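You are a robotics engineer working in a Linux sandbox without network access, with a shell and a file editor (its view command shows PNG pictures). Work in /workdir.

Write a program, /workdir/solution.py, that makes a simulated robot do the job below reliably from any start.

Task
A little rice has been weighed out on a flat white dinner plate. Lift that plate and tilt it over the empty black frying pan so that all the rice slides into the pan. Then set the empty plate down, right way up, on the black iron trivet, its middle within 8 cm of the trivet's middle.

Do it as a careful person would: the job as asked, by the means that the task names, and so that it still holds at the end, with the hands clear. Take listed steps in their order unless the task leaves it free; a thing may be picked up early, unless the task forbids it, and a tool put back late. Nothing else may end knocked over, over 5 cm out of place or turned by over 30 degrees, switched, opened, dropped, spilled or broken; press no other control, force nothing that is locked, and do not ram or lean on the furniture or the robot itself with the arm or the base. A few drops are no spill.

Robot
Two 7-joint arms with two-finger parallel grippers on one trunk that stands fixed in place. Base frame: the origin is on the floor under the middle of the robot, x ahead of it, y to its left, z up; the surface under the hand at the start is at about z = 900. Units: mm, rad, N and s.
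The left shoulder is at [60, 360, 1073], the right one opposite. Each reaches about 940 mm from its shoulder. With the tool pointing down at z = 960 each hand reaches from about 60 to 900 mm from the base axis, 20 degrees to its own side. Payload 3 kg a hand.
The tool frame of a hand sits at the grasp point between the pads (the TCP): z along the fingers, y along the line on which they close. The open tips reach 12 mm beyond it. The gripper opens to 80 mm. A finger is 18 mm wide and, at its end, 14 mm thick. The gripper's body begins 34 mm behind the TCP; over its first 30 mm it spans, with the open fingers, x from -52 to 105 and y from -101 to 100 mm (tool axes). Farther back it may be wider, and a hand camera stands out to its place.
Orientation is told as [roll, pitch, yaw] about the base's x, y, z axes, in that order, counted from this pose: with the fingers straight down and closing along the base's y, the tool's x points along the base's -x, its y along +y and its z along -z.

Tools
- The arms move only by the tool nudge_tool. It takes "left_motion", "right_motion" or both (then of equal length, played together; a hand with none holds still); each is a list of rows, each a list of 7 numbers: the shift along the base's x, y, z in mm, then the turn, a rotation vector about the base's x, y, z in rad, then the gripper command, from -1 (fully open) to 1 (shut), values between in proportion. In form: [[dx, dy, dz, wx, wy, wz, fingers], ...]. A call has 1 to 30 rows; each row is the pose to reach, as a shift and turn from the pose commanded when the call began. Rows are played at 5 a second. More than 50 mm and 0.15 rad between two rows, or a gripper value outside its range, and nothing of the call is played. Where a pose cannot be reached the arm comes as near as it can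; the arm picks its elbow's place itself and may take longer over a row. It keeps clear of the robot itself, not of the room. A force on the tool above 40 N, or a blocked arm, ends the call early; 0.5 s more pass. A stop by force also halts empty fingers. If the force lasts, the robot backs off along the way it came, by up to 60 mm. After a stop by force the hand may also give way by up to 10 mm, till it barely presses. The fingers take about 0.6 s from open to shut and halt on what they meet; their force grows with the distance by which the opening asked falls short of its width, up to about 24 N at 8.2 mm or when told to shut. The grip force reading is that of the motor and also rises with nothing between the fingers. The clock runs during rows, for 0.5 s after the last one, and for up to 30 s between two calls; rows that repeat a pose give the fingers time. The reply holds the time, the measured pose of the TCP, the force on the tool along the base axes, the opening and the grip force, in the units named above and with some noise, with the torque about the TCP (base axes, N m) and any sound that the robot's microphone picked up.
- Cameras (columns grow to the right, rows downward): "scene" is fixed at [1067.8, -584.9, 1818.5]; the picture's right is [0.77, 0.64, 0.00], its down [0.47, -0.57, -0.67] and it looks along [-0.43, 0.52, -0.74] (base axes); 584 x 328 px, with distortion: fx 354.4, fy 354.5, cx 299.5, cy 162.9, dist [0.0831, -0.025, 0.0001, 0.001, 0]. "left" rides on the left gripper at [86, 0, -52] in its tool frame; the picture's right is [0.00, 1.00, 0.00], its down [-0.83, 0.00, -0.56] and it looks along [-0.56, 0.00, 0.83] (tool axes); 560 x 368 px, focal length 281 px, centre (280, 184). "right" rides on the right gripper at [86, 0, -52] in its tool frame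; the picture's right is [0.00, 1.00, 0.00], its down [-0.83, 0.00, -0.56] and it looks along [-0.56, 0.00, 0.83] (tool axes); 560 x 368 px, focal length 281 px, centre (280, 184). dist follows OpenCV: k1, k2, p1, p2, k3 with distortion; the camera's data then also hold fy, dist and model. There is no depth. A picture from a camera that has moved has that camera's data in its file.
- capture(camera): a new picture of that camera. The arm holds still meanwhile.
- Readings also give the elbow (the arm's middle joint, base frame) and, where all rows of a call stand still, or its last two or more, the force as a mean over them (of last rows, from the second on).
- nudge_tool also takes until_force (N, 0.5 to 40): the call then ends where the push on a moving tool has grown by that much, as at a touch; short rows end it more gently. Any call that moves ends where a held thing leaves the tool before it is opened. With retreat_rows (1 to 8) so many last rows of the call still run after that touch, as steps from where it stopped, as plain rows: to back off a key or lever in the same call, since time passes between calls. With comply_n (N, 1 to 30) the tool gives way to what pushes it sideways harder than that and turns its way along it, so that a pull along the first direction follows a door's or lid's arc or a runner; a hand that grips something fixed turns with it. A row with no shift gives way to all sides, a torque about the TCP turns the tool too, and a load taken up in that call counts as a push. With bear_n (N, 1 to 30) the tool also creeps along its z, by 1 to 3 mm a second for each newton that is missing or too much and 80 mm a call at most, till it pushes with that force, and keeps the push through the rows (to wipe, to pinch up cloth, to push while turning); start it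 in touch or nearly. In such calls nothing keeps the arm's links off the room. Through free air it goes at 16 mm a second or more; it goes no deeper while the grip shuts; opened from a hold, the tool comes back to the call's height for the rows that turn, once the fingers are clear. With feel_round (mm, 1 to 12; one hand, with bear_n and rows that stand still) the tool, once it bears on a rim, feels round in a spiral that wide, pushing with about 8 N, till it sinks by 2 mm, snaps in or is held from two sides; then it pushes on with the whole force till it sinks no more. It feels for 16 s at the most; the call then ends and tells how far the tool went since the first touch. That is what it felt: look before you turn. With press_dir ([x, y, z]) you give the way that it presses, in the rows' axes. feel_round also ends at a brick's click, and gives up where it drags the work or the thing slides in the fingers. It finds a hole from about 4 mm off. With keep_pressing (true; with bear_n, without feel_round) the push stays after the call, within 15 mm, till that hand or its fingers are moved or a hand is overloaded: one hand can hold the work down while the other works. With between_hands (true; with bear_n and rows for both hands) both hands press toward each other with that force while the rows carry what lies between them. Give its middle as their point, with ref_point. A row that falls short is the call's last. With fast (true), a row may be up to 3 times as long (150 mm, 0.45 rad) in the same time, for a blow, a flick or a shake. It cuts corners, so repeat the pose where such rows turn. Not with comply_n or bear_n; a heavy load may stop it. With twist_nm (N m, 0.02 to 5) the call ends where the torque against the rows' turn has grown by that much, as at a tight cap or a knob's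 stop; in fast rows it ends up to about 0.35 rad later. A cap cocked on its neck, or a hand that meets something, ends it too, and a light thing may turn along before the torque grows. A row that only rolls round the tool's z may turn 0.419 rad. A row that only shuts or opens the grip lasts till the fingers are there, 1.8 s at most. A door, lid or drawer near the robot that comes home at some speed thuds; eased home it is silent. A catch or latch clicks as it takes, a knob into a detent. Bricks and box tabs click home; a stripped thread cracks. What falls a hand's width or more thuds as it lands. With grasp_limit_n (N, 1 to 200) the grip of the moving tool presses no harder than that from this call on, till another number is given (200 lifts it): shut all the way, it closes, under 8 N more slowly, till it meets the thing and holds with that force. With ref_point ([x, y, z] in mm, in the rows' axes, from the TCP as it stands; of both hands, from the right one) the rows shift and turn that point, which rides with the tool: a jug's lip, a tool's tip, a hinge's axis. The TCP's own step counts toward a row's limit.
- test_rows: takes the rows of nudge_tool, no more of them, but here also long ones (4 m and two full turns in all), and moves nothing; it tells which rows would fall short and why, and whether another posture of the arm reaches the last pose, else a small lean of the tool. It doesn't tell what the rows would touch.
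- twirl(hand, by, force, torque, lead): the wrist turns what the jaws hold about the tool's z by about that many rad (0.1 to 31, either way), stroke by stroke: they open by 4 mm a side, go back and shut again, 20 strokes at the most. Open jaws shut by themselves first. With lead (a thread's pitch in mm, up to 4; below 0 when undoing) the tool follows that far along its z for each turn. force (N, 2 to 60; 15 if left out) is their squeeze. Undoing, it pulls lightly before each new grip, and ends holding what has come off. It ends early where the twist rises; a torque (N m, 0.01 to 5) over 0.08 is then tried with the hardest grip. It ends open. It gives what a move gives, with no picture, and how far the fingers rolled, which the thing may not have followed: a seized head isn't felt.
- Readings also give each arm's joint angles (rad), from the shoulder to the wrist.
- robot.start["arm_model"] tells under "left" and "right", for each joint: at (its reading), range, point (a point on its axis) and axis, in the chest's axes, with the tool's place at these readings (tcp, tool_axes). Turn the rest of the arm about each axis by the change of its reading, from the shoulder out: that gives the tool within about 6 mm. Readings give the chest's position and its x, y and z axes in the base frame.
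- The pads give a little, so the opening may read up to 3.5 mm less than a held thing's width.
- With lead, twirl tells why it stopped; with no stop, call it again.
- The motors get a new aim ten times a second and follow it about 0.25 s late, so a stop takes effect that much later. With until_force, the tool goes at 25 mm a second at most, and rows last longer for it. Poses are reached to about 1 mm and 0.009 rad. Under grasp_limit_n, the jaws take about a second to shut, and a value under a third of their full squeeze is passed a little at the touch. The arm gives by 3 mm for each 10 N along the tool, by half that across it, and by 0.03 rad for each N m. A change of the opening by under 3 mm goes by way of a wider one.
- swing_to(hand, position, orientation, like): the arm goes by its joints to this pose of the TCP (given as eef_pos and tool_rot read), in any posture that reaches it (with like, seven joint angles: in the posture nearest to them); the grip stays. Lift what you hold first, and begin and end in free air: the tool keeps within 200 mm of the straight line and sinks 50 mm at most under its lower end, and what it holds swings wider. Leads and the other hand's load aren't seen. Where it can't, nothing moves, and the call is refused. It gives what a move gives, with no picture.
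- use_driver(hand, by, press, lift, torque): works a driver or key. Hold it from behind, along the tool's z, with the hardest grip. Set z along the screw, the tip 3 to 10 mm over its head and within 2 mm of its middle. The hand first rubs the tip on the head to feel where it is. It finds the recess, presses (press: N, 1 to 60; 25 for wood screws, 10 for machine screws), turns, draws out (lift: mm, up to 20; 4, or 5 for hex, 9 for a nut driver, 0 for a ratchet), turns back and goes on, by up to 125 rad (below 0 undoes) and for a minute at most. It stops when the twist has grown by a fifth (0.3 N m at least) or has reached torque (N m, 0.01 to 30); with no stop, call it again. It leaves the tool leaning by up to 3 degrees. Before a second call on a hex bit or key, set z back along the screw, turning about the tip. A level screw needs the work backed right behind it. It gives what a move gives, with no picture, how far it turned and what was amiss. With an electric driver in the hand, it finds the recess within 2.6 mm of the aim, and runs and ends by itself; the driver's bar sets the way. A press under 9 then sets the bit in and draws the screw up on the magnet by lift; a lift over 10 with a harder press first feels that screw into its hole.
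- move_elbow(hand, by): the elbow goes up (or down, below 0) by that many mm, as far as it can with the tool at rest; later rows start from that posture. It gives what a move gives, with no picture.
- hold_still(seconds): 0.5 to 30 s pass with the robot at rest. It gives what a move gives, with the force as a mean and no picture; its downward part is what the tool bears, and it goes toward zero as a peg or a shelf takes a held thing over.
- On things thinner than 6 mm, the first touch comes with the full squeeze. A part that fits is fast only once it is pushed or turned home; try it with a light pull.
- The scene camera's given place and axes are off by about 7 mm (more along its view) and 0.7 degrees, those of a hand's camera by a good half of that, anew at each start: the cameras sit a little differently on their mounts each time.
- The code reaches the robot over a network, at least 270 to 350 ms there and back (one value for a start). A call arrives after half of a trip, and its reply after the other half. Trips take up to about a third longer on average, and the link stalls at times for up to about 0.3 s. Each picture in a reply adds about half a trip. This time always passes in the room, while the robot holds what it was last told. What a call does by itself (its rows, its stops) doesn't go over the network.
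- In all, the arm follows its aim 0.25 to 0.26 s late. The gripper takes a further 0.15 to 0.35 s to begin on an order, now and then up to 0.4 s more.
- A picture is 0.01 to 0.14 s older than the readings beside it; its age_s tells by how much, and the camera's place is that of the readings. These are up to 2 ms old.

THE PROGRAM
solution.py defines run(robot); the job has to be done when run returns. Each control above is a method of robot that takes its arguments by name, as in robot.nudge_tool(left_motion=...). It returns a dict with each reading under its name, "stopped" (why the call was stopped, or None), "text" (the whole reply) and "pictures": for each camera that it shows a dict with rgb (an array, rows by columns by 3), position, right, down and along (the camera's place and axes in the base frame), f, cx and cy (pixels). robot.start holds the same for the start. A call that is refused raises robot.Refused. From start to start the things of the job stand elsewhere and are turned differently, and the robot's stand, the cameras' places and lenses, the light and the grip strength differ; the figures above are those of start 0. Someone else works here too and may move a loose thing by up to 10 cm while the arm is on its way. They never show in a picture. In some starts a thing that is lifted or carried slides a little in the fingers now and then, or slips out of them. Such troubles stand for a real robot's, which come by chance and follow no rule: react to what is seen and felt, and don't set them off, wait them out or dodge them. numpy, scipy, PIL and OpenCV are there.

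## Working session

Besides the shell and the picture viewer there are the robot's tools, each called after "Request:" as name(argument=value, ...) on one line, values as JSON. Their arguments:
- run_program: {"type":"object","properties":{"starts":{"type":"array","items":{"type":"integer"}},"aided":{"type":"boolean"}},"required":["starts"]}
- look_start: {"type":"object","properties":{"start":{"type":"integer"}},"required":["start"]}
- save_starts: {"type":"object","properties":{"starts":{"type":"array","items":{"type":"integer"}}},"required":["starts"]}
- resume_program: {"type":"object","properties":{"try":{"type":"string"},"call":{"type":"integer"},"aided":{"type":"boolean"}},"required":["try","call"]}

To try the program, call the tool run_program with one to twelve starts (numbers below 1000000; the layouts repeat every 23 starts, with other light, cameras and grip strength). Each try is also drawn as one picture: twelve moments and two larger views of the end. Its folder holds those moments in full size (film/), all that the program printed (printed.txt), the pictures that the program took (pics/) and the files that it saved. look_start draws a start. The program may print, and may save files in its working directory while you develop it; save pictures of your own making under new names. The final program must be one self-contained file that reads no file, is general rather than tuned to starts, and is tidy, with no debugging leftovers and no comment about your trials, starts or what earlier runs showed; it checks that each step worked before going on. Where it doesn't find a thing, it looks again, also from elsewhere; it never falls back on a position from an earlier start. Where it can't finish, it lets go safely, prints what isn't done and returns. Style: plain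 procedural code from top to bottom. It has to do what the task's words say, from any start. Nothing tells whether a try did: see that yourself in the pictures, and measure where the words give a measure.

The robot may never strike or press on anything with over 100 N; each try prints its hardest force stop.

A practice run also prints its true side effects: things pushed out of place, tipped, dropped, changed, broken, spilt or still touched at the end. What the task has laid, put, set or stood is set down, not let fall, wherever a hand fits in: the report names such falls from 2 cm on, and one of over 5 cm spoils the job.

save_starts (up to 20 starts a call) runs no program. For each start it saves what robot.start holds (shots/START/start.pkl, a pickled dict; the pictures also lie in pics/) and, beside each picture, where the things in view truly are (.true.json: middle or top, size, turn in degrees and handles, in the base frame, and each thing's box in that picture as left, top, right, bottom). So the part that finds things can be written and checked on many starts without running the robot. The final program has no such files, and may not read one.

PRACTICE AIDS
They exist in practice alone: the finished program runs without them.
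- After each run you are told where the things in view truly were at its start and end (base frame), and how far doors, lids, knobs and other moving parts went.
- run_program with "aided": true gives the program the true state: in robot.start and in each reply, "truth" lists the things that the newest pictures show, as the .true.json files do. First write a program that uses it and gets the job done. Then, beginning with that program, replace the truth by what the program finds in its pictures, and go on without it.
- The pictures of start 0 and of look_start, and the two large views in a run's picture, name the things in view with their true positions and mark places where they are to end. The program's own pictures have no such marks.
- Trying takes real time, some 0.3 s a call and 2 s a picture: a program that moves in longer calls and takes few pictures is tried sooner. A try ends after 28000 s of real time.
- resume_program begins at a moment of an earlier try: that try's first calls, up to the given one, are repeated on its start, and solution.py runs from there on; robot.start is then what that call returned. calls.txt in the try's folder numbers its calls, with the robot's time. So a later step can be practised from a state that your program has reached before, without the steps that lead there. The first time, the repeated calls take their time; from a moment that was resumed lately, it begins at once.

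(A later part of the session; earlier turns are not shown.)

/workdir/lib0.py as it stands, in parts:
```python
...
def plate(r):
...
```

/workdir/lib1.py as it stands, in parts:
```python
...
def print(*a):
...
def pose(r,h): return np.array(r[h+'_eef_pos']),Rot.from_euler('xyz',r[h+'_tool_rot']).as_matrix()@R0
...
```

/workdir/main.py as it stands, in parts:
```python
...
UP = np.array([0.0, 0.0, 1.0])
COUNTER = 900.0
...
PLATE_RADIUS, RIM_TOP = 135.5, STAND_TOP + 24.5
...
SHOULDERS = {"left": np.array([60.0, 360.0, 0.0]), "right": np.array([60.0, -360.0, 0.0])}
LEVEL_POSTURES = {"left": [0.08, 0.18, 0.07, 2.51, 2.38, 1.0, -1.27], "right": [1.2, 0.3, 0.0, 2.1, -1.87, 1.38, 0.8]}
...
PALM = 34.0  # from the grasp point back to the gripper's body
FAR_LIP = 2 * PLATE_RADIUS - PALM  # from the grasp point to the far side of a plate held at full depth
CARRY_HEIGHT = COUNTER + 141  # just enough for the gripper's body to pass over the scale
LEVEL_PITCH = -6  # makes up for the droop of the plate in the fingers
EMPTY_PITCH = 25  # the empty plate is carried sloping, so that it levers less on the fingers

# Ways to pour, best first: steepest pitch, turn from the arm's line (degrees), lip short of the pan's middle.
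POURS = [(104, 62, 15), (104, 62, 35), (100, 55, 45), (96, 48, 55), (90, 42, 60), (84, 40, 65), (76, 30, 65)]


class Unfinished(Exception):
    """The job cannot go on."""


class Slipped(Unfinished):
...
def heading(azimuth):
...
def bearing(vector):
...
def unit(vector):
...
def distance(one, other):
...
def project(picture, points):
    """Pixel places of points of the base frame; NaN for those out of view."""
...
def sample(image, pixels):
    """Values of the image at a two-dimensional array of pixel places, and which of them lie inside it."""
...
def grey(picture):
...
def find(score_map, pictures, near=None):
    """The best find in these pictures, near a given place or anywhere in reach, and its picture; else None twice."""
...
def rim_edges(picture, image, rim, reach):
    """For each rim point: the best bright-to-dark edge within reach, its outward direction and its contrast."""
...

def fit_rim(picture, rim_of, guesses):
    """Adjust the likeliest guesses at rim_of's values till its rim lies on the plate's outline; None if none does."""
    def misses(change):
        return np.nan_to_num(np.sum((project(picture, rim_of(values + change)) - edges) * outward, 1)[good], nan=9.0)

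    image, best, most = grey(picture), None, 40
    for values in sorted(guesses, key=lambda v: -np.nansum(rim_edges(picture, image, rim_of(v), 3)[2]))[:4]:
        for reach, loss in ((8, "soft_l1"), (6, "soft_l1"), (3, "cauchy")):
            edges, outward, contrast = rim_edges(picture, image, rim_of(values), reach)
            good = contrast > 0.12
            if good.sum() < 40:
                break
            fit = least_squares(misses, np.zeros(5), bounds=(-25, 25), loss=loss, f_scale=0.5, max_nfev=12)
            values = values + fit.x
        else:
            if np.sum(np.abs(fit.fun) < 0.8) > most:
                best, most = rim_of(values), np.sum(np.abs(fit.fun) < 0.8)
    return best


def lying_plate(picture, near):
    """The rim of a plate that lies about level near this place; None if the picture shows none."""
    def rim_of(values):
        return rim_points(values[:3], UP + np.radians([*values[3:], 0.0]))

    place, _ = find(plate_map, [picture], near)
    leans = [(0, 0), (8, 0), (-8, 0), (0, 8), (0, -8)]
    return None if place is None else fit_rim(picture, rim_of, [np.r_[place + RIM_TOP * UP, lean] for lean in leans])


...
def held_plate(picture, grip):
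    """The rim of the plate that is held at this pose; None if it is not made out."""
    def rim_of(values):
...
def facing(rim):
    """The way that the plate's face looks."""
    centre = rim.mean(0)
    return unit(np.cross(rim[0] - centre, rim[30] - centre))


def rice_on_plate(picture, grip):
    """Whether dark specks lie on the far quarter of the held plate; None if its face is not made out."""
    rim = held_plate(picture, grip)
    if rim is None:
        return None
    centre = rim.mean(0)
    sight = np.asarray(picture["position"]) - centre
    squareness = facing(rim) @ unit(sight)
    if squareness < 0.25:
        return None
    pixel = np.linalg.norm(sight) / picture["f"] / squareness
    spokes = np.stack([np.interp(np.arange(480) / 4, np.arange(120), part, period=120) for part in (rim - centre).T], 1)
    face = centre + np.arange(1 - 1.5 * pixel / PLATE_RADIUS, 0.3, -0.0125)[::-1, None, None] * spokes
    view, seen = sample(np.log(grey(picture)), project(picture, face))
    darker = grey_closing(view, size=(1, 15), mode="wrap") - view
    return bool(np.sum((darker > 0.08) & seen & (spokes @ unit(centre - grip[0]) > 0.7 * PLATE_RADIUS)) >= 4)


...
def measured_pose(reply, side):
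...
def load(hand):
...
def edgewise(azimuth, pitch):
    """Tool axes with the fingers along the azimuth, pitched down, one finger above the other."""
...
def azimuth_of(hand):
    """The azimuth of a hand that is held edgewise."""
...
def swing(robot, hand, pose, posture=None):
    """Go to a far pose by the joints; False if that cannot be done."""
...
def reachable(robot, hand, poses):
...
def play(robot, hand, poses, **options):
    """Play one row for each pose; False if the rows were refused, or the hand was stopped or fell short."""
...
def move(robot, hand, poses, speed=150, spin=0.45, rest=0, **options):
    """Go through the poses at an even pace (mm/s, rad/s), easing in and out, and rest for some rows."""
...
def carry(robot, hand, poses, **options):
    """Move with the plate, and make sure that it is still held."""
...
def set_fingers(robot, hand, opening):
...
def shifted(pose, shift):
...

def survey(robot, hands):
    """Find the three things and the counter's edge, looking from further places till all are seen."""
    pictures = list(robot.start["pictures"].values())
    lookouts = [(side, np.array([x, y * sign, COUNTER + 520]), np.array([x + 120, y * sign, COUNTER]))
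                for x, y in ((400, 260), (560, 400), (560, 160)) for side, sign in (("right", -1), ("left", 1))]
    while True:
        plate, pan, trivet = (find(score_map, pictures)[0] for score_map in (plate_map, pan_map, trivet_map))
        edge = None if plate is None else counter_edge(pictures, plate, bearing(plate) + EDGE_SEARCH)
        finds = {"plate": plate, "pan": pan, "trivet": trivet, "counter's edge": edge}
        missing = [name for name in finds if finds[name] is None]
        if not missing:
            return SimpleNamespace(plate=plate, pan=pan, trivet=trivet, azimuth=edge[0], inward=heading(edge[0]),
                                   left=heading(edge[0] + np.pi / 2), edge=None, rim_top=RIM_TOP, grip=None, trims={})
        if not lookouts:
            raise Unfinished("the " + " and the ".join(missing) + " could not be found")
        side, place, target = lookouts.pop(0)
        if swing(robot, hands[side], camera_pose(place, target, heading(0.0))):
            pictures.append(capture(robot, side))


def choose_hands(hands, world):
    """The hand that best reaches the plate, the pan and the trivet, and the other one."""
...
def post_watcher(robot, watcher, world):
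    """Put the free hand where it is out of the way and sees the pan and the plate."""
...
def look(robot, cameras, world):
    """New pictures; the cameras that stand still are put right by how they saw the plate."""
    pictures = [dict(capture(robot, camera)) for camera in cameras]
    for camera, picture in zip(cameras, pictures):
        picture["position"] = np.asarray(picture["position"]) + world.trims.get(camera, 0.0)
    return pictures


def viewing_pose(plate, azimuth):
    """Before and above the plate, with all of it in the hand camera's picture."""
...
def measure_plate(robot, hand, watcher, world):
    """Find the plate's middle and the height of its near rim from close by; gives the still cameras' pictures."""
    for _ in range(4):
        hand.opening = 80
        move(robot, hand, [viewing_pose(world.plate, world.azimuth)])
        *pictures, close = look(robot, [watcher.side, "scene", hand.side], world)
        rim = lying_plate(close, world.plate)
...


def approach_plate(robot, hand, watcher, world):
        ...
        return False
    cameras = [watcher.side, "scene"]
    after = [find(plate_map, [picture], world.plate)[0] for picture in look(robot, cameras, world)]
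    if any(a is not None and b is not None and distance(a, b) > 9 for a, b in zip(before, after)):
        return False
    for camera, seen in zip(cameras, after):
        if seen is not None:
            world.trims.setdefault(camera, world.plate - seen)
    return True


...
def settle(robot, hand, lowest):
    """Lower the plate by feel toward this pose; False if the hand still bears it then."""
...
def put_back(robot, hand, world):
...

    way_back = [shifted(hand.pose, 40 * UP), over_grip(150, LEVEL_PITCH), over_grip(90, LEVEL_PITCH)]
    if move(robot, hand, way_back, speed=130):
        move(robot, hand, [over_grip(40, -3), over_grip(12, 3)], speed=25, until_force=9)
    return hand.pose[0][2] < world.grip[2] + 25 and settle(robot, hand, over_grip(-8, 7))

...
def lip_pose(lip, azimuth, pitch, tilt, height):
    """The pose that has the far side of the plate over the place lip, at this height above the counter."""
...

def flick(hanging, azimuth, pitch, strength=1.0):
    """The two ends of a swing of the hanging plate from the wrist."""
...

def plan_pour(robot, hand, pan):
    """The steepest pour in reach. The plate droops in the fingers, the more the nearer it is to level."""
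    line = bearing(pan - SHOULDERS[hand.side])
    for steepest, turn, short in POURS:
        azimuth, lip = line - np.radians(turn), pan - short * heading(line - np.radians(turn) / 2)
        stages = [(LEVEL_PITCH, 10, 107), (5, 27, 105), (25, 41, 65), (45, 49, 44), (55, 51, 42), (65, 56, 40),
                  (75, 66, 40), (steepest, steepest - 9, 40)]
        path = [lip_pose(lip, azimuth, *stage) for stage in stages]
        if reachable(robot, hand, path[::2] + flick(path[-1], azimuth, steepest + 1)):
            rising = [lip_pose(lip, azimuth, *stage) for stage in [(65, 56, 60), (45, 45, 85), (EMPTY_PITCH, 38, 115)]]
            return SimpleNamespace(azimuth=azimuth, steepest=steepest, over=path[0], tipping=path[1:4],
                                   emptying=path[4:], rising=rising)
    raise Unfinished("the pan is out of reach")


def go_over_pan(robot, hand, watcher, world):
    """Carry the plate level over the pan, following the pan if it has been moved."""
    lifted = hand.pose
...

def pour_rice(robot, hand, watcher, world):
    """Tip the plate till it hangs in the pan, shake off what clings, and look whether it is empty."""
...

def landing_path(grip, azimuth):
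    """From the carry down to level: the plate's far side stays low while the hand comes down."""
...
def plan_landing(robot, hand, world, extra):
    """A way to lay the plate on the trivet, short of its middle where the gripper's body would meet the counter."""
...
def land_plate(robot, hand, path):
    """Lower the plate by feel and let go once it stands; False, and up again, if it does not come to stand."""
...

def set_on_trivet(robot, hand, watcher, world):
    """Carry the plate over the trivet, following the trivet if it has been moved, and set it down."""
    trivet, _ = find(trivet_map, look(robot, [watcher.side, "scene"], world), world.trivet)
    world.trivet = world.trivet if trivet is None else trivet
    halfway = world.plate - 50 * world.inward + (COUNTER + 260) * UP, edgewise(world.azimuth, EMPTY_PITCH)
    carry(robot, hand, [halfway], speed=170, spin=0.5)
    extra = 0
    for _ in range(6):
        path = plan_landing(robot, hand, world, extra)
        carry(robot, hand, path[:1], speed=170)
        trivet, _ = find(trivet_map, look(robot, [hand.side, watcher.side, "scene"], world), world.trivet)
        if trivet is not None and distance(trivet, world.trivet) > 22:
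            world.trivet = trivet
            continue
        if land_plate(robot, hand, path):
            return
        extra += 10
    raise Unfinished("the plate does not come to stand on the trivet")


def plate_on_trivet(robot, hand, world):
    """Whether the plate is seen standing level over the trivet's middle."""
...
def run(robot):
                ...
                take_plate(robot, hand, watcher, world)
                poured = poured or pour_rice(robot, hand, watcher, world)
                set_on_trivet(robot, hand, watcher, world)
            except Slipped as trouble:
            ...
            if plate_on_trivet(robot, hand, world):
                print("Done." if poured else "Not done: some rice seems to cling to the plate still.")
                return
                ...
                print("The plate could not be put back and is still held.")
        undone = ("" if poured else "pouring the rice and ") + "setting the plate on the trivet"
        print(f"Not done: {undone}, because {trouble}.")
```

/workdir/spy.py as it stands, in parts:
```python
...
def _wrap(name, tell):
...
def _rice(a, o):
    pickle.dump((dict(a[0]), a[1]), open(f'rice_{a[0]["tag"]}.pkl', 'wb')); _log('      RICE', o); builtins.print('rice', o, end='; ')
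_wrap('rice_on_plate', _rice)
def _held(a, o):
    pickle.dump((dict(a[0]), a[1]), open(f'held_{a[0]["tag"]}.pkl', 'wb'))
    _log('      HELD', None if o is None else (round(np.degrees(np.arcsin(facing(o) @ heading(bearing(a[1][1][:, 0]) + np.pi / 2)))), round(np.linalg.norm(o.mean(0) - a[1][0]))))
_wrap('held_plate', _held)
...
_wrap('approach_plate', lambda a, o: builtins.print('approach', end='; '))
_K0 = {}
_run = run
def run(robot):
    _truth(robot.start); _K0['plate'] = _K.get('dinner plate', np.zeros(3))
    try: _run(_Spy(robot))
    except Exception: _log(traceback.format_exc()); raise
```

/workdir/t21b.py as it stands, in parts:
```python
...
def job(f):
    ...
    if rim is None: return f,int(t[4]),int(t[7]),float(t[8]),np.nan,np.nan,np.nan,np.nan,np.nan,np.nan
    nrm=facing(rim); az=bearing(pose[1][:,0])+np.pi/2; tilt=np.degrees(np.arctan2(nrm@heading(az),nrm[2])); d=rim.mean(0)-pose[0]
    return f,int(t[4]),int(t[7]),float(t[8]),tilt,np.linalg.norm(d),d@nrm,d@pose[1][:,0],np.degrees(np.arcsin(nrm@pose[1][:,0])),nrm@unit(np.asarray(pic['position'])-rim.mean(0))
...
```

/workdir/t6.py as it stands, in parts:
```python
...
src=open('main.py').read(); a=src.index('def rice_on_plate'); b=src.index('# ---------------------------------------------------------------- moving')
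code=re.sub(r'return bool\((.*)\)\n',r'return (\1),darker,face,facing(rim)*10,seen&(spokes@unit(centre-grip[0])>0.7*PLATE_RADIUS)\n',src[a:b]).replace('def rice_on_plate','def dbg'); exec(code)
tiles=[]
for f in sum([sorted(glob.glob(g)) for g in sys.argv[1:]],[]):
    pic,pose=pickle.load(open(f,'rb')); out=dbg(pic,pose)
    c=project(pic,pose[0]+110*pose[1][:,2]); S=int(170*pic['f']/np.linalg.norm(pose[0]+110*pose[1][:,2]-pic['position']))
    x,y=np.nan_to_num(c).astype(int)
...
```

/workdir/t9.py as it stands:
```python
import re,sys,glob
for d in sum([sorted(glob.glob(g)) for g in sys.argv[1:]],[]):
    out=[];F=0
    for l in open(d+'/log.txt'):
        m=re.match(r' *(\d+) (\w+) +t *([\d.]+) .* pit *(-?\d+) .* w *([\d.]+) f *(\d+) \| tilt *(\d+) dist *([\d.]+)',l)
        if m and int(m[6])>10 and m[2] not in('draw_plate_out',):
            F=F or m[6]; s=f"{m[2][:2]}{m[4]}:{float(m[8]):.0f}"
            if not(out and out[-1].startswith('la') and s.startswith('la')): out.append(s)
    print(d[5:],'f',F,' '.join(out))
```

```bash
cd /workdir && python - <<'EOF'
s=open('main.py').read()
def sub(a,b,new):
    global s
    i=s.index(a); j=s.index(b,i); s=s[:i]+new+s[j:]
def rep(a,b):
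    global s
    assert s.count(a)==1,a
    s=s.replace(a,b)
sub('# Ways to pour','\n\n\nclass Unfinished','''SLID = 110.0  # a plate whose middle is this far from the grasp point has slid in the fingers

# Ways to pour, best first: steepest pitch, turn from the arm's line, further turn as the plate hangs (all degrees),
# and how far the lip stays short of the pan's middle.
POURS = [(122, 62, 30, 15), (122, 62, 45, 15), (122, 55, 45, 35), (122, 55, 55, 45), (122, 48, 62, 55),
         (122, 42, 73, 62), (104, 62, 0, 25), (96, 48, 0, 55), (90, 42, 0, 60), (84, 40, 0, 65), (76, 30, 0, 65)]''')
rep("FAR_LIP = 2 * PLATE_RADIUS - PALM  # from the grasp point to the far side of a plate held at full depth\n",
    "FAR_LIP = 2 * PLATE_RADIUS - PALM  # from the grasp point to the far side of a plate held at full depth\nSLID = 110.0  # a plate whose middle is this far beyond the grasp point has slid in the fingers\n")
rep("levers less on the fingers\n\nSLID = 110.0  # a plate whose middle is this far from the grasp point has slid in the fingers\n","levers less on the fingers\n")
sub('def fit_rim','def lying_plate','''def fit_rim(picture, rim_of, guesses):
    """Adjust the likeliest guesses at rim_of's values till its rim lies on the plate's outline; None if none does."""
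    def misses(change):
        return np.nan_to_num(np.sum((project(picture, rim_of(guess + change)) - edges) * outward, 1)[good], nan=9.0)

    image, best, most = grey(picture), None, 40
    for guess in sorted(guesses, key=lambda v: -np.nansum(rim_edges(picture, image, rim_of(v), 3)[2]))[:6]:
        change = np.zeros(5)
        for reach, loss in ((8, "soft_l1"), (6, "soft_l1"), (3, "cauchy")):
            edges, outward, contrast = rim_edges(picture, image, rim_of(guess + change), reach)
            good = contrast > 0.12
            if good.sum() < 40:
                break
            fit = least_squares(misses, change, bounds=(-35, 35), loss=loss, f_scale=0.5, max_nfev=12)
            change = fit.x
        else:
            if np.sum(np.abs(fit.fun) < 0.8) > most:
                best, most = rim_of(guess + change), np.sum(np.abs(fit.fun) < 0.8)
    return best


''')
sub('def rice_on_plate','    centre = rim.mean(0)\n    sight','''def rice_on_plate(picture, rim, grip):
    """Whether dark specks lie on the quarter of the held plate that is farthest from the grip; None if out of sight."""
''')
rep("unit(centre - grip[0]) > 0.7","unit(centre - grip) > 0.7")
rep('''    """New pictures; the cameras that stand still are put right by how they saw the plate."""''','''    """New pictures, with each camera's place put right as far as its error is known."""''')
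rep('''    for camera, seen in zip(cameras, after):
        if seen is not None:
            world.trims.setdefault(camera, world.plate - seen)
''','''    if after[1] is not None:
        world.trims.setdefault("scene", world.plate - after[1])
''')
rep('''    cameras = [watcher.side, "scene"]
    after = [find(plate_map, [picture], world.plate)[0] for picture in look(robot, cameras, world)]''','''    after = [find(plate_map, [picture], world.plate)[0] for picture in look(robot, [watcher.side, "scene"], world)]''')
rep('''    if move(robot, hand, way_back, speed=130):
''','''    if distance(hand.pose[0], world.grip) < 20 or move(robot, hand, way_back, speed=130):
''')
sub('def flick','def go_over_pan','''def plan_pour(robot, hand, pan):
    """The steepest pour in reach. The plate droops in the fingers, the more the nearer it is to level."""
    line = bearing(pan - SHOULDERS[hand.side])
    for steepest, turn, swivel, short in POURS:
        azimuth, lip = line - np.radians(turn), pan - short * heading(line - np.radians(turn) / 2)
        stages = [(LEVEL_PITCH, 10, 107), (5, 27, 105), (25, 41, 65), (45, 49, 44), (55, 51, 42), (65, 56, 40),
                  (75, 66, 42)]
        path = [lip_pose(lip, azimuth, *stage) for stage in stages]
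        for pitch, share in zip(np.linspace(75, steepest, 4)[1:], (0.3, 0.8, 1.0)):
            path.append(lip_pose(lip, azimuth - share * np.radians(swivel), pitch, pitch - 13, 47))
        if reachable(robot, hand, path):
            rising = path[-2:-4:-1] + [lip_pose(lip, azimuth, 75, 66, 60), lip_pose(lip, azimuth, 58, 52, 100)]
            return SimpleNamespace(steepest=steepest, over=path[0], tipping=path[1:4], emptying=path[4:], rising=rising)
    raise Unfinished("the pan is out of reach")


''')
sub('def pour_rice','def landing_path','''def shake(robot, hand, pitch):
    """Swing the hanging plate from the wrist, so that the grains on its lip fall off."""
    azimuth = azimuth_of(hand)
    ends = [(hand.pose[0] + end * 24 * heading(azimuth), edgewise(azimuth, pitch - end * 4.2)) for end in (1, -1)]
    play(robot, hand, ends * 3 + [hand.pose] * 2)


def inspect_plate(robot, hand, watcher, world):
    """Whether rice is seen on the held plate, and whether it is seen to have slid in the fingers."""
    place, axes = hand.pose
    for camera in (watcher.side, "scene"):
        picture = look(robot, [camera], world)[0]
        rim = held_plate(picture, hand.pose)
        rice = None if rim is None else rice_on_plate(picture, rim, place)
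        if rice is not None:
            return rice, (rim.mean(0) - place) @ axes[:, 2] > SLID
    return False, False


def pour_rice(robot, hand, watcher, world):
    """Tip the plate on past upright; if that is out of reach or leaves rice on it, shake it too."""
    pour = go_over_pan(robot, hand, watcher, world)
    carry(robot, hand, pour.tipping, spin=0.4)
    for shaking in (pour.steepest < 110, True):
        carry(robot, hand, pour.emptying, spin=0.27)
        if shaking:
            shake(robot, hand, pour.steepest)
        carry(robot, hand, pour.rising, speed=170, spin=0.5)
        rice, slid = inspect_plate(robot, hand, watcher, world)
        if not rice:
            break
    world.poured = not rice
    if slid:
        deepen_grip(robot, hand, world)


def deepen_grip(robot, hand, world):
    """Stand the empty plate on its edge on the scale, and lower the loosened fingers till the rim meets the palm."""
    azimuth = bearing(world.plate - SHOULDERS[hand.side]) - np.radians(55)
    path = [lip_pose(world.plate, azimuth, *stage) for stage in [(58, 52, 115), (80, 70, 90), (97, 87, 66)]]
    lowest = shifted(path[-1], -58 * UP)
    if reachable(robot, hand, path + [lowest]):
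        carry(robot, hand, path)
        if settle(robot, hand, lowest):
            set_fingers(robot, hand, 16)
            move(robot, hand, [lowest], speed=15, until_force=6)
            set_fingers(robot, hand, 0)
        carry(robot, hand, path[::-1], speed=100)


''')
sub('def set_on_trivet','def plate_on_trivet','''def set_on_trivet(robot, hand, watcher, world):
    """Carry the plate over the trivet, following the trivet if it has been moved, and set it down."""
    halfway = world.plate - 50 * world.inward + (COUNTER + 280) * UP, edgewise(world.azimuth, EMPTY_PITCH + 10)
    carry(robot, hand, [halfway], speed=170, spin=0.5)
    for _ in range(3):
        carry(robot, hand, plan_landing(robot, hand, world, 0)[:1], speed=170)
        known = world.trivet
        pictures = look(robot, [hand.side, "scene", watcher.side], world)
        near, *far = (find(trivet_map, [picture], known)[0] for picture in pictures)
        world.trivet = np.median([known] + [place for place in far if place is not None], 0) if near is None else near
        if distance(world.trivet, known) < 25:
            break
    for extra in (0, 10, 20, 30):
        if land_plate(robot, hand, plan_landing(robot, hand, world, extra)):
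            return
    raise Unfinished("the plate does not come to stand on the trivet")


''')
sub('def run(robot)','        for _ in range(4):\n            try','''def run(robot):
    hands = {side: SimpleNamespace(side=side, pose=measured_pose(robot.start, side), opening=80, reply=robot.start)
             for side in SHOULDERS}
    world = SimpleNamespace(edge=None, rim_top=RIM_TOP, grip=None, trims={}, poured=False)
    hand = None
    try:
        survey(robot, hands, world)
        hand, watcher = choose_hands(hands, world)
        post_watcher(robot, watcher, world)
        if not swing(robot, hand, viewing_pose(world.plate, world.azimuth), LEVEL_POSTURES[hand.side]):
            raise Unfinished("the hand cannot get to the plate")
''')
rep('''                poured = poured or pour_rice(robot, hand, watcher, world)
''','''                if not world.poured:
                    pour_rice(robot, hand, watcher, world)
''')
rep('print("Done." if poured else','print("Done." if world.poured else')
rep('("" if poured else','("" if world.poured else')
rep('def survey(robot, hands):','def survey(robot, hands, world):')
rep('''            return SimpleNamespace(plate=plate, pan=pan, trivet=trivet, azimuth=edge[0], inward=heading(edge[0]),
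                                   left=heading(edge[0] + np.pi / 2), edge=None, rim_top=RIM_TOP, grip=None, trims={})
''','''            world.plate, world.pan, world.trivet = plate, pan, trivet
            world.azimuth, world.inward, world.left = edge[0], heading(edge[0]), heading(edge[0] + np.pi / 2)
            return
''')
open('main.py','w').write(s)
t=open('spy.py').read()
t=t.replace("""pickle.dump((dict(a[0]), a[1]), open(f'rice_{a[0]["tag"]}.pkl', 'wb'))""","""pickle.dump((dict(a[0]), a[1], a[2]), open(f'rice_{a[0]["tag"]}.pkl', 'wb'))""")
t=t.replace("_K0 = {}\n","_wrap('deepen_grip', lambda a, o: builtins.print('DEEPEN', end='; '))\n_wrap('shake', lambda a, o: builtins.print('SHAKE', end='; '))\n_K0 = {}\n")
t=t.replace("round(np.linalg.norm(o.mean(0) - a[1][0]))","round((o.mean(0) - a[1][0]) @ a[1][1][:, 2])")
open('spy.py','w').write(t)
t=open('t6.py').read()
t=t.replace("unit(centre-grip[0])","unit(centre-grip)").replace("pic,pose=pickle.load(open(f,'rb')); out=dbg(pic,pose)","pic,rim,grip=pickle.load(open(f,'rb')); out=dbg(pic,rim,grip)").replace("pose[0]+110*pose[1][:,2]","rim.mean(0)").replace("int(170*","int(150*")
open('t6.py','w').write(t)
EOF
awk 'length>120{print FILENAME": "FNR}' main.py; python -c "import main"; python t21b.py 'runs/02[267]_*'; python t21.py 'runs/028_*'; cat main.py spy.py > solution.py
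```

```text
level 88 none 0
   tilt err [-1.2 -0.7 -0.3  0.   0.3  0.6  1.9]
   depth err [-23.2 -11.6  -4.3  -0.    4.6  28.9  57.5]
   sink [-17.4  -5.1   2.6   6.4   9.6  16.4  23.1]
   side [-25.2 -14.4  -5.1  -1.2   5.3  28.4  34.8]
   roll [-1.5 -0.7 -0.1  0.1  0.4  0.8  1.3]
   cos [1.8 2.  2.4 2.8 4.2 7.9 9.5]
25 31 none 0
   tilt err [-1.9 -1.  -0.7 -0.4 -0.   0.3  0.4]
   depth err [-10.7  -8.4  -2.7   1.2   4.9  12.4  51.8]
   sink [-11.7  -8.8  -3.9   1.5   6.4  10.1  14.2]
   side [-9.4 -6.6 -2.3  0.9  4.2  9.5 11. ]
   roll [-1.3 -1.  -0.3 -0.1  0.   0.3  0.5]
   cos [3.3 4.8 6.7 7.  7.6 8.8 9.1]
022_start51/held_031_left.pkl [ 25.    9.  101.5   9.  118.8   1.1   9.9  -1.    0.4]
027_start120/held_031_left.pkl [ 25.   17.  102.7  15.1 154.5 -11.7  11.   -0.6   0.3]
027_start129/held_029_right.pkl [ 25.   17.  115.   16.8 104.3  -5.   -7.    0.1   0.7]
027_start129/held_034_right.pkl [ 25.   17.  126.3  17.1 115.9  -7.6  -5.    0.2   0.7]
steep 5 none 0
   tilt err [-4.2 -3.6 -1.3 -0.9  0.2  0.8  0.9]
   depth err [-24.4 -20.3  -3.5  -1.6  -0.8  -0.1   0. ]
   sink [-16.3 -16.  -15.  -13.3 -11.8  19.7  27.5]
   side [-8.2 -8.2 -8.  -6.7 -4.5 -4.4 -4.3]
   roll [-1.9 -1.9 -1.9 -1.3 -0.9  8.9 11.4]
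   cos [8.9 9.1 9.8 9.8 9.8 9.8 9.8]
028_start129/held_034_right.pkl [ 60.   70.  142.1  65.8 117.7  27.5  -8.2  11.4   0.9]
```

```bash
cd /workdir && sed -i 's/if squareness < 0.25:/if squareness < 0.45:/' main.py && cat main.py spy.py > solution.py && cp main.py main_029.py
```

```text
(no output)
```

Request:
run_program(starts=[122,125,129,120,135,126], aided=true)

```text
start 122: the program ran to its end; ended at 121 s after 59 calls; force stops 0; side effects: none; picture: runs/029_start122/film.png
truly, at the start (base frame, mm): dinner plate middle [699.0, 79.0, 930.0], turned -135.0 degrees; frying pan middle [390.0, -280.0, 943.0], turned 143.0 degrees; trivet top [896.0, 312.0, 918.0], turned 116.0 degrees; kitchen scale middle [686.0, 92.0, 909.0], turned -135.0 degrees
truly, at the end (base frame, mm): dinner plate middle [933.0, 285.0, 930.0], turned -138.0 degrees; frying pan middle [390.0, -280.0, 943.0], turned 143.0 degrees; trivet top [896.0, 312.0, 918.0], turned 116.0 degrees; trivet middle [896.0, 312.0, 909.0], turned 116.0 degrees; kitchen scale middle [686.0, 92.0, 909.0], turned -135.0 degrees; kitchen scale tare button middle [586.0, 114.0, 919.0], slid to -0.0 (shut 0.0, open 2.0)
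truly, parts that move: kitchen scale tare button slides from 0 (shut) to 2 (open) mm: -0 at the start, -0 to -0 on the way, -0 at the end; left crockery cupboard door turns from 0 (shut) to 108 (open) degrees: 0 at the start, 0 to 0 on the way, 0 at the end
approach; pour 122; rice False; DEEPEN; Done.

start 125: the program ran to its end; ended at 119 s after 55 calls; force stops 0; side effects: none; picture: runs/029_start125/film.png
truly, at the start (base frame, mm): dinner plate middle [734.0, 115.0, 930.0], turned -135.0 degrees; frying pan middle [614.0, -246.0, 943.0], turned -45.0 degrees; trivet top [919.0, 325.0, 918.0], turned -131.0 degrees; chilli middle [856.0, -106.0, 939.0], turned 25.0 degrees
truly, at the end (base frame, mm): dinner plate middle [913.0, 319.0, 930.0], turned -142.0 degrees; frying pan middle [614.0, -246.0, 943.0], turned -45.0 degrees; trivet top [919.0, 325.0, 918.0], turned -131.0 degrees; trivet middle [919.0, 325.0, 909.0], turned -131.0 degrees; kitchen scale middle [721.0, 127.0, 909.0], turned -135.0 degrees
truly, parts that move: kitchen scale tare button slides from 0 (shut) to 2 (open) mm: -0 at the start, -0 to -0 on the way, -0 at the end; left crockery cupboard door turns from 0 (shut) to 108 (open) degrees: 0 at the start, 0 to 0 on the way, 0 at the end
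approach; pour 122; rice False; DEEPEN; Done.

start 129: the program ran to its end; ended at 140 s after 60 calls; force stops 0; side effects: none; picture: runs/029_start129/film.png
truly, at the start (base frame, mm): dinner plate middle [663.0, 115.0, 930.0], turned -135.0 degrees; frying pan middle [502.0, -247.0, 943.0], turned -33.0 degrees; trivet top [897.0, 322.0, 918.0], turned -145.0 degrees
truly, at the end (base frame, mm): dinner plate middle [890.0, 333.0, 930.0], turned -136.0 degrees; frying pan middle [502.0, -247.0, 943.0], turned -33.0 degrees; trivet top [897.0, 322.0, 918.0], turned -145.0 degrees; trivet middle [897.0, 322.0, 909.0], turned -145.0 degrees; kitchen scale middle [651.0, 127.0, 909.0], turned -135.0 degrees
truly, parts that move: kitchen scale tare button slides from 0 (shut) to 2 (open) mm: -0 at the start, -0 to -0 on the way, -0 at the end; left crockery cupboard door turns from 0 (shut) to 108 (open) degrees: 0 at the start, 0 to 0 on the way, 0 at the end
approach; pour 122; rice True; SHAKE; rice False; DEEPEN; Done.

start 120: the program ran to its end; ended at 112 s after 60 calls; force stops 0; side effects: none; picture: runs/029_start120/film.png
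truly, at the start (base frame, mm): dinner plate middle [588.0, 150.0, 930.0], turned -90.0 degrees; frying pan middle [739.0, -327.0, 943.0], turned -6.0 degrees; trivet top [532.0, 426.0, 918.0], turned -102.0 degrees; trivet middle [532.0, 426.0, 909.0], turned -102.0 degrees; kitchen scale middle [570.0, 150.0, 909.0], turned -90.0 degrees
truly, at the end (base frame, mm): dinner plate middle [528.0, 425.0, 930.0], turned -61.0 degrees; frying pan middle [739.0, -327.0, 943.0], turned -6.0 degrees; trivet top [532.0, 426.0, 918.0], turned -102.0 degrees; kitchen scale tare button middle [484.0, 95.0, 919.0], slid to -0.0 (shut 0.0, open 2.0); kitchen scale middle [570.0, 150.0, 909.0], turned -90.0 degrees
truly, parts that move: kitchen scale tare button slides from 0 (shut) to 2 (open) mm: -0 at the start, -0 to -0 on the way, -0 at the end; left crockery cupboard door turns from 0 (shut) to 108 (open) degrees: 0 at the start, 0 to 0 on the way, 0 at the end
approach; pour 122; rice False; Done.

start 135: the program ran to its end; ended at 115 s after 53 calls; force stops 0; side effects: none; picture: runs/029_start135/film.png
truly, at the start (base frame, mm): dinner plate middle [699.0, 79.0, 930.0], turned -135.0 degrees; frying pan middle [522.0, -348.0, 943.0], turned -43.0 degrees; trivet top [866.0, 301.0, 918.0], turned -59.0 degrees; kitchen scale middle [686.0, 92.0, 909.0], turned -135.0 degrees; trivet middle [866.0, 301.0, 909.0], turned -59.0 degrees
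truly, at the end (base frame, mm): dinner plate middle [860.0, 308.0, 930.0], turned -135.0 degrees; frying pan middle [522.0, -348.0, 943.0], turned -43.0 degrees; trivet top [866.0, 301.0, 918.0], turned -59.0 degrees; trivet middle [866.0, 301.0, 909.0], turned -59.0 degrees; kitchen scale tare button middle [586.0, 114.0, 919.0], slid to -0.0 (shut 0.0, open 2.0); kitchen scale middle [686.0, 92.0, 909.0], turned -135.0 degrees
truly, parts that move: kitchen scale tare button slides from 0 (shut) to 2 (open) mm: -0 at the start, -0 to -0 on the way, -0 at the end; left crockery cupboard door turns from 0 (shut) to 108 (open) degrees: 0 at the start, 0 to 0 on the way, 0 at the end
approach; pour 122; rice True; SHAKE; rice False; Done.

start 126: the program ran to its end; ended at 119 s after 57 calls; force stops 0; side effects: none; picture: runs/029_start126/film.png
truly, at the start (base frame, mm): dinner plate middle [663.0, 115.0, 930.0], turned -135.0 degrees; frying pan middle [439.0, -207.0, 943.0], turned -66.0 degrees; trivet top [882.0, 317.0, 918.0], turned 2.0 degrees; chilli middle [785.0, -106.0, 939.0], turned 25.0 degrees; kitchen scale middle [651.0, 127.0, 909.0], turned -135.0 degrees
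truly, at the end (base frame, mm): dinner plate middle [867.0, 333.0, 930.0], turned -136.0 degrees; frying pan middle [439.0, -207.0, 943.0], turned -66.0 degrees; trivet top [882.0, 317.0, 918.0], turned 2.0 degrees; trivet middle [882.0, 317.0, 909.0], turned 2.0 degrees; kitchen scale middle [651.0, 127.0, 909.0], turned -135.0 degrees
truly, parts that move: kitchen scale tare button slides from 0 (shut) to 2 (open) mm: -0 at the start, -0 to -0 on the way, -0 at the end; left crockery cupboard door turns from 0 (shut) to 108 (open) degrees: 0 at the start, 0 to 0 on the way, 0 at the end
approach; pour 122; rice False; DEEPEN; Done.
```

```bash
cd /workdir && python t9.py 'runs/029_*'; for k in 122 129; do cut -c1-150 runs/029_start$k/log.txt | sed -n '/pour_rice/,/land_plate/p'; echo; done; grep -h "test:" runs/029_*/log.txt | cut -c1-170;  python t6.py 'runs/029_*/rice*.pkl'
```

```text
029_start120 f 28 gr4:100 ta-3:100 ta-6:100 go-6:99 go-6:100 po45:100 po122:101 po122:101 po58:102 se35:102 se25:101 la5:102 se8:102 se8:102 se8:102 se8:102 se8:102 se8:102
029_start122 f 21 gr4:101 ta-3:110 ta-6:110 go-6:112 go-6:115 po45:117 po106:121 po122:124 po58:123 de97:123 se97:123 se97:123 se97:123 se97:123 se97:123 se97:123 de58:123 se35:124 se25:124 la4:141 se7:142 se7:142
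029_start125 f 21 gr4:100 ta-2:108 ta-5:108 go-5:108 go-5:109 po45:110 po122:111 po122:111 po58:112 de97:112 se97:112 se97:112 se97:111 se97:111 se97:111 se97:111 de58:112 se35:113 se25:113 la5:113 se7:115 se8:115
029_start126 f 27 gr4:101 ta-3:108 ta-6:108 go-6:109 go-6:108 po45:109 po122:109 po122:109 po58:110 de97:110 se97:110 se97:110 se97:110 se97:110 se97:110 se97:110 de58:110 se35:110 se25:110 la5:110 se8:111 se8:111 se8:111 se8:111
029_start129 f 44 gr4:101 ta-3:101 ta-6:100 go-6:107 go-6:107 po45:107 po122:107 po122:107 po58:108 po122:107 po122:107 sh122:108 po58:119 de97:123 se97:124 se97:124 se97:124 se97:124 se97:124 se97:124 de58:123 se35:123 se25:123 la6:123 se7:124 se7:124
029_start135 f 43 gr4:100 ta-3:99 ta-6:100 go-6:100 go-6:100 po45:100 po114:100 po122:100 po58:101 po119:101 po122:101 sh122:101 po58:102 se35:101 se25:101 la5:102 se7:102 se8:102
 29 pour_rice        t 51.7 [ 502. -123. 1118.] pit  45 Fz -6.1 T-0.42 w 7.4 f 22 | tilt 52 dist 117.0 side -2
 30 pour_rice        t 59.2 [ 447. -276. 1183.] pit 106 Fz -6.0 T 0.15 w 1.9 f 21 | tilt 93 dist 121.0 side -2
 31 pour_rice        t 62.0 [ 383. -289. 1172.] pit 122 Fz -5.3 T 0.30 w 2.1 f 21 | tilt108 dist 123.6 side  2
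 32 pour_rice        t 67.1 [ 500. -132. 1183.] pit  58 Fz -6.2 T-0.43 w 2.7 f 21 | tilt 52 dist 123.2 side  0
      HELD (50, 121)
      RICE False
 35 deepen_grip      t 74.4 [ 671.  156. 1202.] pit  97 Fz -6.5 T 0.02 w 2.0 f 21 | tilt 85 dist 123.2 side  1
 36 settle           t 78.7 [ 670.  156. 1173.] pit  97 Fz -4.1 T 0.04 w 2.0 f 21 | tilt 84 dist 123.3 side  1 stopped in row 17 (left hand): the forc
 37 settle           t 80.2 [ 670.  156. 1173.] pit  97 Fz -5.7 T 0.00 w 2.0 f 21 | tilt 85 dist 123.4 side  1
 38 settle           t 81.7 [ 671.  156. 1173.] pit  97 Fz -6.4 T 0.02 w 2.0 f 21 | tilt 84 dist 123.3 side  1 stopped in row 3 (left hand): the force
 39 settle           t 83.1 [ 671.  156. 1173.] pit  97 Fz -6.9 T 0.00 w 2.0 f 21 | tilt 85 dist 123.4 side  1
 40 settle           t 84.5 [ 671.  156. 1173.] pit  97 Fz -5.8 T 0.01 w 2.0 f 21 | tilt 85 dist 123.4 side  1 stopped in row 3 (left hand): the force
 41 settle           t 86.0 [ 671.  156. 1173.] pit  97 Fz -6.4 T-0.01 w 2.0 f 21 | tilt 85 dist 123.4 side  1
 42 deepen_grip      t 89.6 [ 636.  284. 1198.] pit  58 Fz -5.7 T-0.38 w 2.4 f 21 | tilt 52 dist 123.2 side  0
 43 set_on_trivet    t 93.5 [ 640.  174. 1181.] pit  35 Fz -5.2 T-0.52 w 6.8 f 21 | tilt 42 dist 124.4 side  2
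      LANDING -45 edge -140
 45 set_on_trivet    t 97.3 [ 864.  344. 1149.] pit  25 Fz -6.0 T-0.59 w 8.5 f 21 | tilt 37 dist 123.7 side  1
      find trivet_map ['046_left'] (array([918., 303.]), '046_left') err[22. -9.]
      find trivet_map ['047_scene'] None 
      find trivet_map ['048_right'] None 
      LANDING -45 edge -140
 50 land_plate       t102.3 [ 850.  372. 1021.] pit   4 Fz -2.3 T-0.12 w 2.2 f 21 | tilt 26 dist 141.4 side  2

 25 pour_rice        t 55.9 [ 513.  -38. 1119.] pit  45 Fz -5.5 T-0.47 w 3.5 f 44 | tilt 36 dist 106.8 side -4
 26 pour_rice        t 62.8 [ 380. -219. 1175.] pit 122 Fz -6.3 T 0.29 w 3.2 f 44 | tilt109 dist 107.4 side -4
 27 pour_rice        t 64.1 [ 379. -219. 1175.] pit 122 Fz -5.3 T 0.25 w 3.2 f 44 | tilt109 dist 107.3 side -4
 28 pour_rice        t 68.5 [ 511.  -48. 1183.] pit  58 Fz -6.0 T-0.35 w 3.4 f 45 | tilt 50 dist 108.1 side -3
      HELD (65, 119)
      RICE True
 30 pour_rice        t 76.5 [ 380. -219. 1174.] pit 122 Fz -6.1 T 0.27 w 3.6 f 44 | tilt109 dist 106.9 side -4
 31 pour_rice        t 77.5 [ 379. -219. 1174.] pit 122 Fz -6.0 T 0.27 w 3.6 f 44 | tilt109 dist 107.2 side -3
 32 shake            t 80.0 [ 378. -220. 1172.] pit 122 Fz -6.0 T 0.25 w 3.6 f 44 | tilt109 dist 107.9 side -4
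 33 pour_rice        t 84.4 [ 508.  -47. 1182.] pit  58 Fz -6.6 T-0.36 w 2.2 f 44 | tilt 50 dist 119.3 side -2
      HELD (62, 128)
      RICE False
 36 deepen_grip      t 91.5 [ 637.  189. 1202.] pit  97 Fz -5.2 T 0.01 w 1.8 f 44 | tilt 86 dist 123.3 side -2
 37 settle           t 95.9 [ 638.  187. 1174.] pit  97 Fz -6.1 T 0.02 w 1.8 f 44 | tilt 86 dist 123.6 side -1 stopped in row 17 (left hand): the forc
 38 settle           t 97.5 [ 638.  187. 1174.] pit  97 Fz -6.5 T 0.03 w 1.8 f 44 | tilt 86 dist 123.7 side -1
 39 settle           t 98.9 [ 639.  188. 1174.] pit  97 Fz -5.5 T-0.04 w 1.8 f 44 | tilt 86 dist 123.5 side -1 stopped in row 3 (left hand): the force
 40 settle           t100.4 [ 638.  188. 1174.] pit  97 Fz -6.0 T 0.03 w 1.8 f 44 | tilt 86 dist 123.6 side -0
 41 settle           t101.9 [ 638.  188. 1174.] pit  97 Fz -6.0 T-0.02 w 1.8 f 44 | tilt 86 dist 123.6 side -1 stopped in row 3 (left hand): the force
 42 settle           t103.4 [ 638.  188. 1174.] pit  97 Fz -6.8 T 0.03 w 1.8 f 44 | tilt 86 dist 123.7 side -1
 43 deepen_grip      t107.1 [ 598.  315. 1198.] pit  58 Fz -6.6 T-0.44 w 1.9 f 44 | tilt 50 dist 123.4 side -1
 44 set_on_trivet    t110.3 [ 607.  206. 1180.] pit  35 Fz -6.4 T-0.61 w 2.0 f 44 | tilt 27 dist 123.4 side -1
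      LANDING -45 edge -134
 46 set_on_trivet    t115.0 [ 837.  369. 1148.] pit  25 Fz -6.6 T-0.71 w 2.0 f 44 | tilt 17 dist 123.4 side -1
      find trivet_map ['047_left'] (array([900., 321.]), '047_left') err[ 3. -1.]
      find trivet_map ['048_scene'] (array([897., 312.]), '048_scene') err[  0. -10.]
      find trivet_map ['049_right'] (array([912., 309.]), '049_right') err[ 15. -13.]
      LANDING -45 edge -134
 51 land_plate       t120.5 [ 814.  404. 1018.] pit   6 Fz -6.9 T-0.74 w 2.0 f 44 | tilt  2 dist 123.3 side -1

      test: right hand would fall short: row 1, 2, 3, 4, 5, 6, 7 (row 1: the arm is stretched; short by 39.0 mm and 0.035 rad; no clear posture reaches the last pose from
      test: right hand would fall short: row 7 (row 7: the arm would meet the other arm; short by 7.0 mm and 0.0 rad; no clear posture reaches the last pose from here; it
      test: right hand would fall short: row 1, 2, 3, 4, 5, 6, 7 (row 1: the arm is stretched; short by 87.0 mm and 0.105 rad; no clear posture reaches the last pose from
      test: right hand would fall short: row 1, 2, 3, 4, 5, 6, 7 (row 1: the arm is stretched; short by 10.0 mm and 0.192 rad; no clear posture reaches the last pose from
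      test: right hand would fall short: row 7 (row 7: the arm would meet the other arm; short by 9.0 mm and 0.0 rad; no clear posture reaches the last pose from here; it
      test: right hand would fall short: row 1, 2, 3, 4, 5, 6, 7 (row 1: the arm is stretched; short by 23.0 mm and 0.436 rad; no clear posture reaches the last pose from
      test: right hand would fall short: row 1 (row 1: the arm would meet the other arm; short by 33.0 mm and 0.0 rad; no clear posture reaches the last pose from here; i
      test: left hand would fall short: row 8, 9, 10 (row 8: the arm is stretched; short by 27.0 mm and 0.157 rad; no clear posture reaches the last pose from here; it do
      test: left hand would fall short: row 8, 9, 10 (row 8: the arm is stretched; short by 32.0 mm and 0.209 rad; another posture of the arm reaches the last pose)
      test: left hand would fall short: row 8, 9, 10 (row 8: the arm is stretched; short by 9.0 mm and 0.052 rad; another posture of the arm reaches the last pose)
      test: left hand would fall short: row 8, 9 (row 8: the arm is stretched; short by 6.0 mm and 0.035 rad; another posture of the arm reaches the last pose)
      test: left hand would fall short: row 9, 10 (row 9: the arm is stretched; short by 64.0 mm and 0.401 rad; no clear posture reaches the last pose from here; it does 
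      test: left hand would fall short: row 8, 9 (row 8: the arm is stretched; short by 4.0 mm and 0.017 rad; another posture of the arm reaches the last pose)
runs/029_start120/rice_032_scene.pkl False 0.03 0 0 cos0.94 [ 4. -6.  7.]
runs/029_start122/rice_033_right.pkl False 0.06 0 0 cos0.98 [-2. -7.  6.]
runs/029_start125/rice_029_right.pkl False 0.05 0 0 cos0.98 [-2. -7.  6.]
runs/029_start126/rice_029_right.pkl False 0.05 0 0 cos0.95 [-3. -7.  7.]
runs/029_start129/rice_029_right.pkl True 0.17 22 9 cos0.97 [-2. -9.  3.]
runs/029_start129/rice_034_right.pkl False 0.05 0 0 cos0.97 [-1. -9.  3.]
runs/029_start135/rice_031_right.pkl True 0.18 5 3 cos0.91 [-3. -6.  8.]
runs/029_start135/rice_036_right.pkl False 0.04 0 0 cos0.91 [-3. -6.  8.]
```

View /workdir/m0.png

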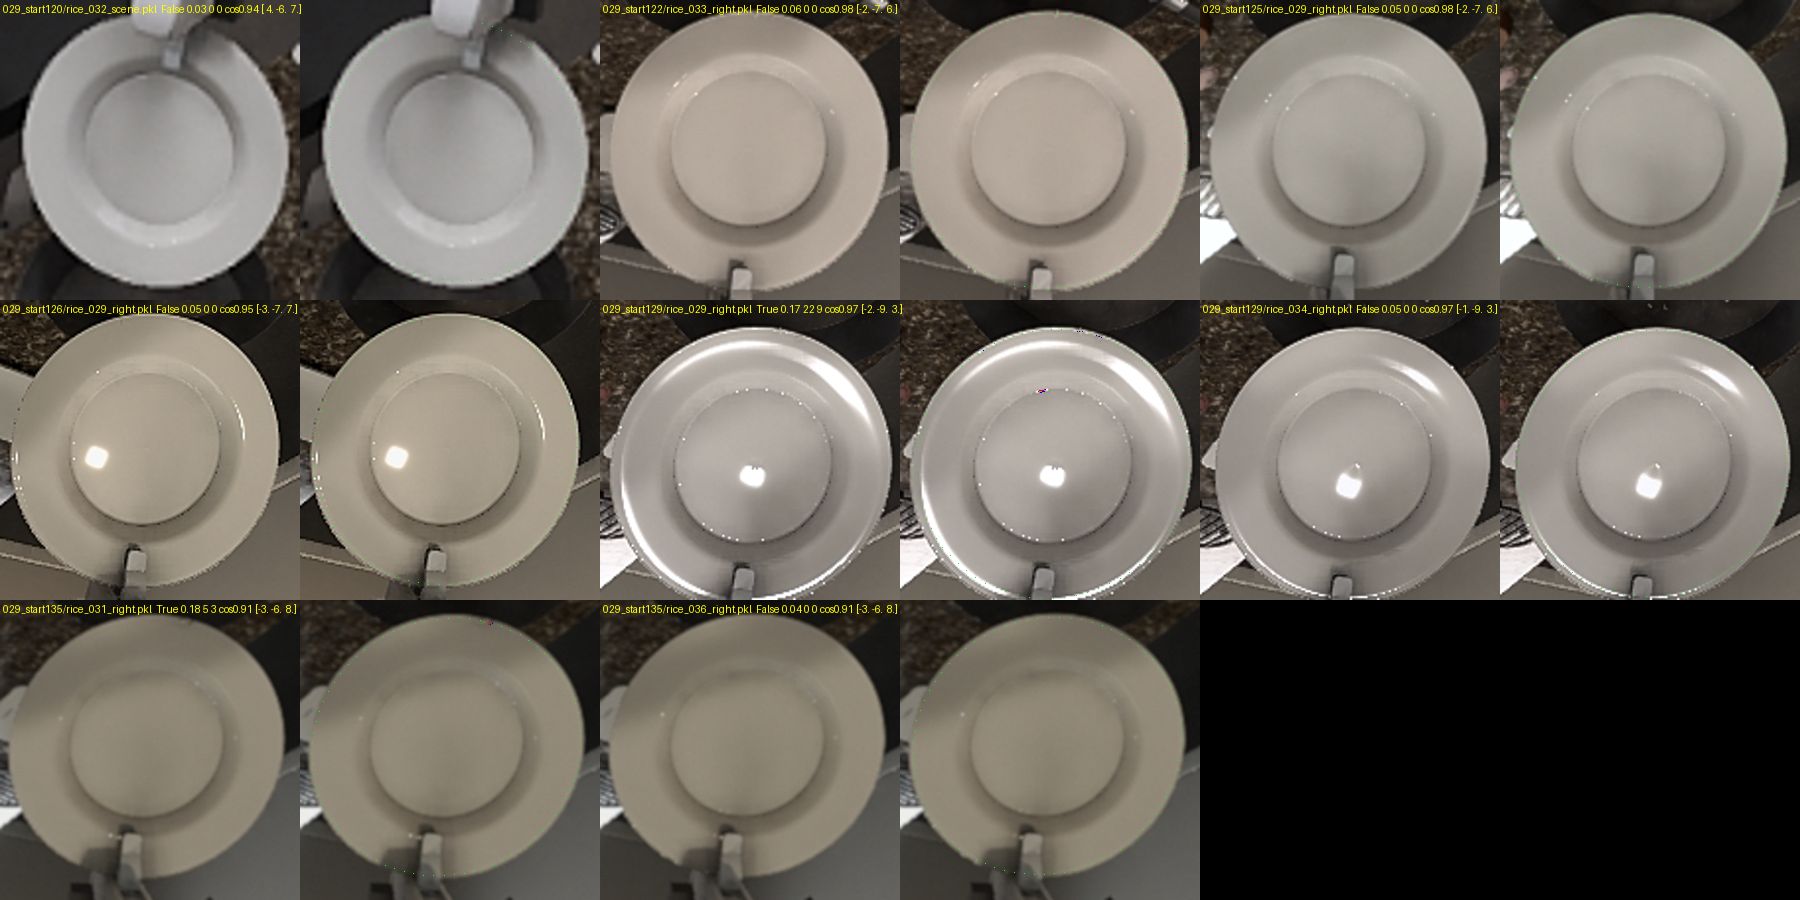

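```bash
cd /workdir && cat > t23.py <<'EOF'
import sys,pickle,glob,re
from main import *
from scipy.ndimage import median_filter,grey_closing,grey_opening
from multiprocessing import Pool
def job(f):
    x=pickle.load(open(f,'rb')); picture=x[0]
    if len(x)==2: rim=held_plate(picture,x[1]); grip=x[1][0]
    else: rim,grip=x[1:]
    if rim is None: return None
    centre=rim.mean(0); sight=np.asarray(picture['position'])-centre; sq=facing(rim)@unit(sight)
    if sq<0.45: return None
    pixel=np.linalg.norm(sight)/picture['f']/sq
    spokes=np.stack([np.interp(np.arange(480)/4,np.arange(120),part,period=120) for part in (rim-centre).T],1)
    face=centre+np.arange(1-1.5*pixel/PLATE_RADIUS,0.3,-0.0125)[::-1,None,None]*spokes
    view,seen=sample(np.log(grey(picture)),project(picture,face)); m=seen&(spokes@unit(centre-grip)>0.7*PLATE_RADIUS)
    c=grey_closing(view,size=(1,15),mode='wrap'); md=median_filter(view,size=(1,41),mode='wrap')
    return f,[((d*m).max().round(2),int((d*m>0.08).sum())) for d in(c-view,md-view,np.minimum(c,md)-view)]
if __name__=='__main__':
    fs=[f for g in sys.argv[1:] for f in sorted(glob.glob(g+'/rice_*.pkl'))]
    with Pool(8) as P: R=[r for r in P.map(job,fs) if r]
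    print(len(R))
    for f,v in R:
        if max(x[0] for x in v)>0.07: print(f[5:],[(round(float(a),2),b) for a,b in v])
EOF
python t23.py 'runs/0*'
```

```text
79
017_start19/rice_029_right.pkl [(0.07, 0), (0.08, 1), (0.07, 0)]
018_start12/rice_043_right.pkl [(0.1, 3), (0.04, 0), (0.04, 0)]
020_start35/rice_031_right.pkl [(0.11, 1), (0.11, 1), (0.11, 1)]
020_start36/rice_029_right.pkl [(0.1, 1), (0.09, 1), (0.09, 1)]
021_start28/rice_076_left.pkl [(0.11, 2), (0.1, 1), (0.1, 1)]
021_start37/rice_062_right.pkl [(0.07, 0), (0.08, 1), (0.07, 0)]
022_start42/rice_029_right.pkl [(0.23, 3), (0.23, 4), (0.23, 3)]
022_start44/rice_036_right.pkl [(0.14, 4), (0.13, 4), (0.13, 4)]
027_start126/rice_029_right.pkl [(0.09, 2), (0.08, 1), (0.08, 1)]
027_start129/rice_029_right.pkl [(0.43, 27), (0.42, 25), (0.42, 25)]
027_start129/rice_034_right.pkl [(0.19, 11), (0.15, 8), (0.15, 8)]
028_start129/rice_017_right.pkl [(0.27, 13), (0.28, 12), (0.27, 11)]
028_start129/rice_021_right.pkl [(0.08, 2), (0.03, 0), (0.03, 0)]
028_start129/rice_034_right.pkl [(0.19, 15), (0.18, 10), (0.18, 8)]
029_start129/rice_029_right.pkl [(0.17, 22), (0.13, 4), (0.13, 4)]
029_start135/rice_031_right.pkl [(0.18, 5), (0.2, 10), (0.18, 5)]
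```

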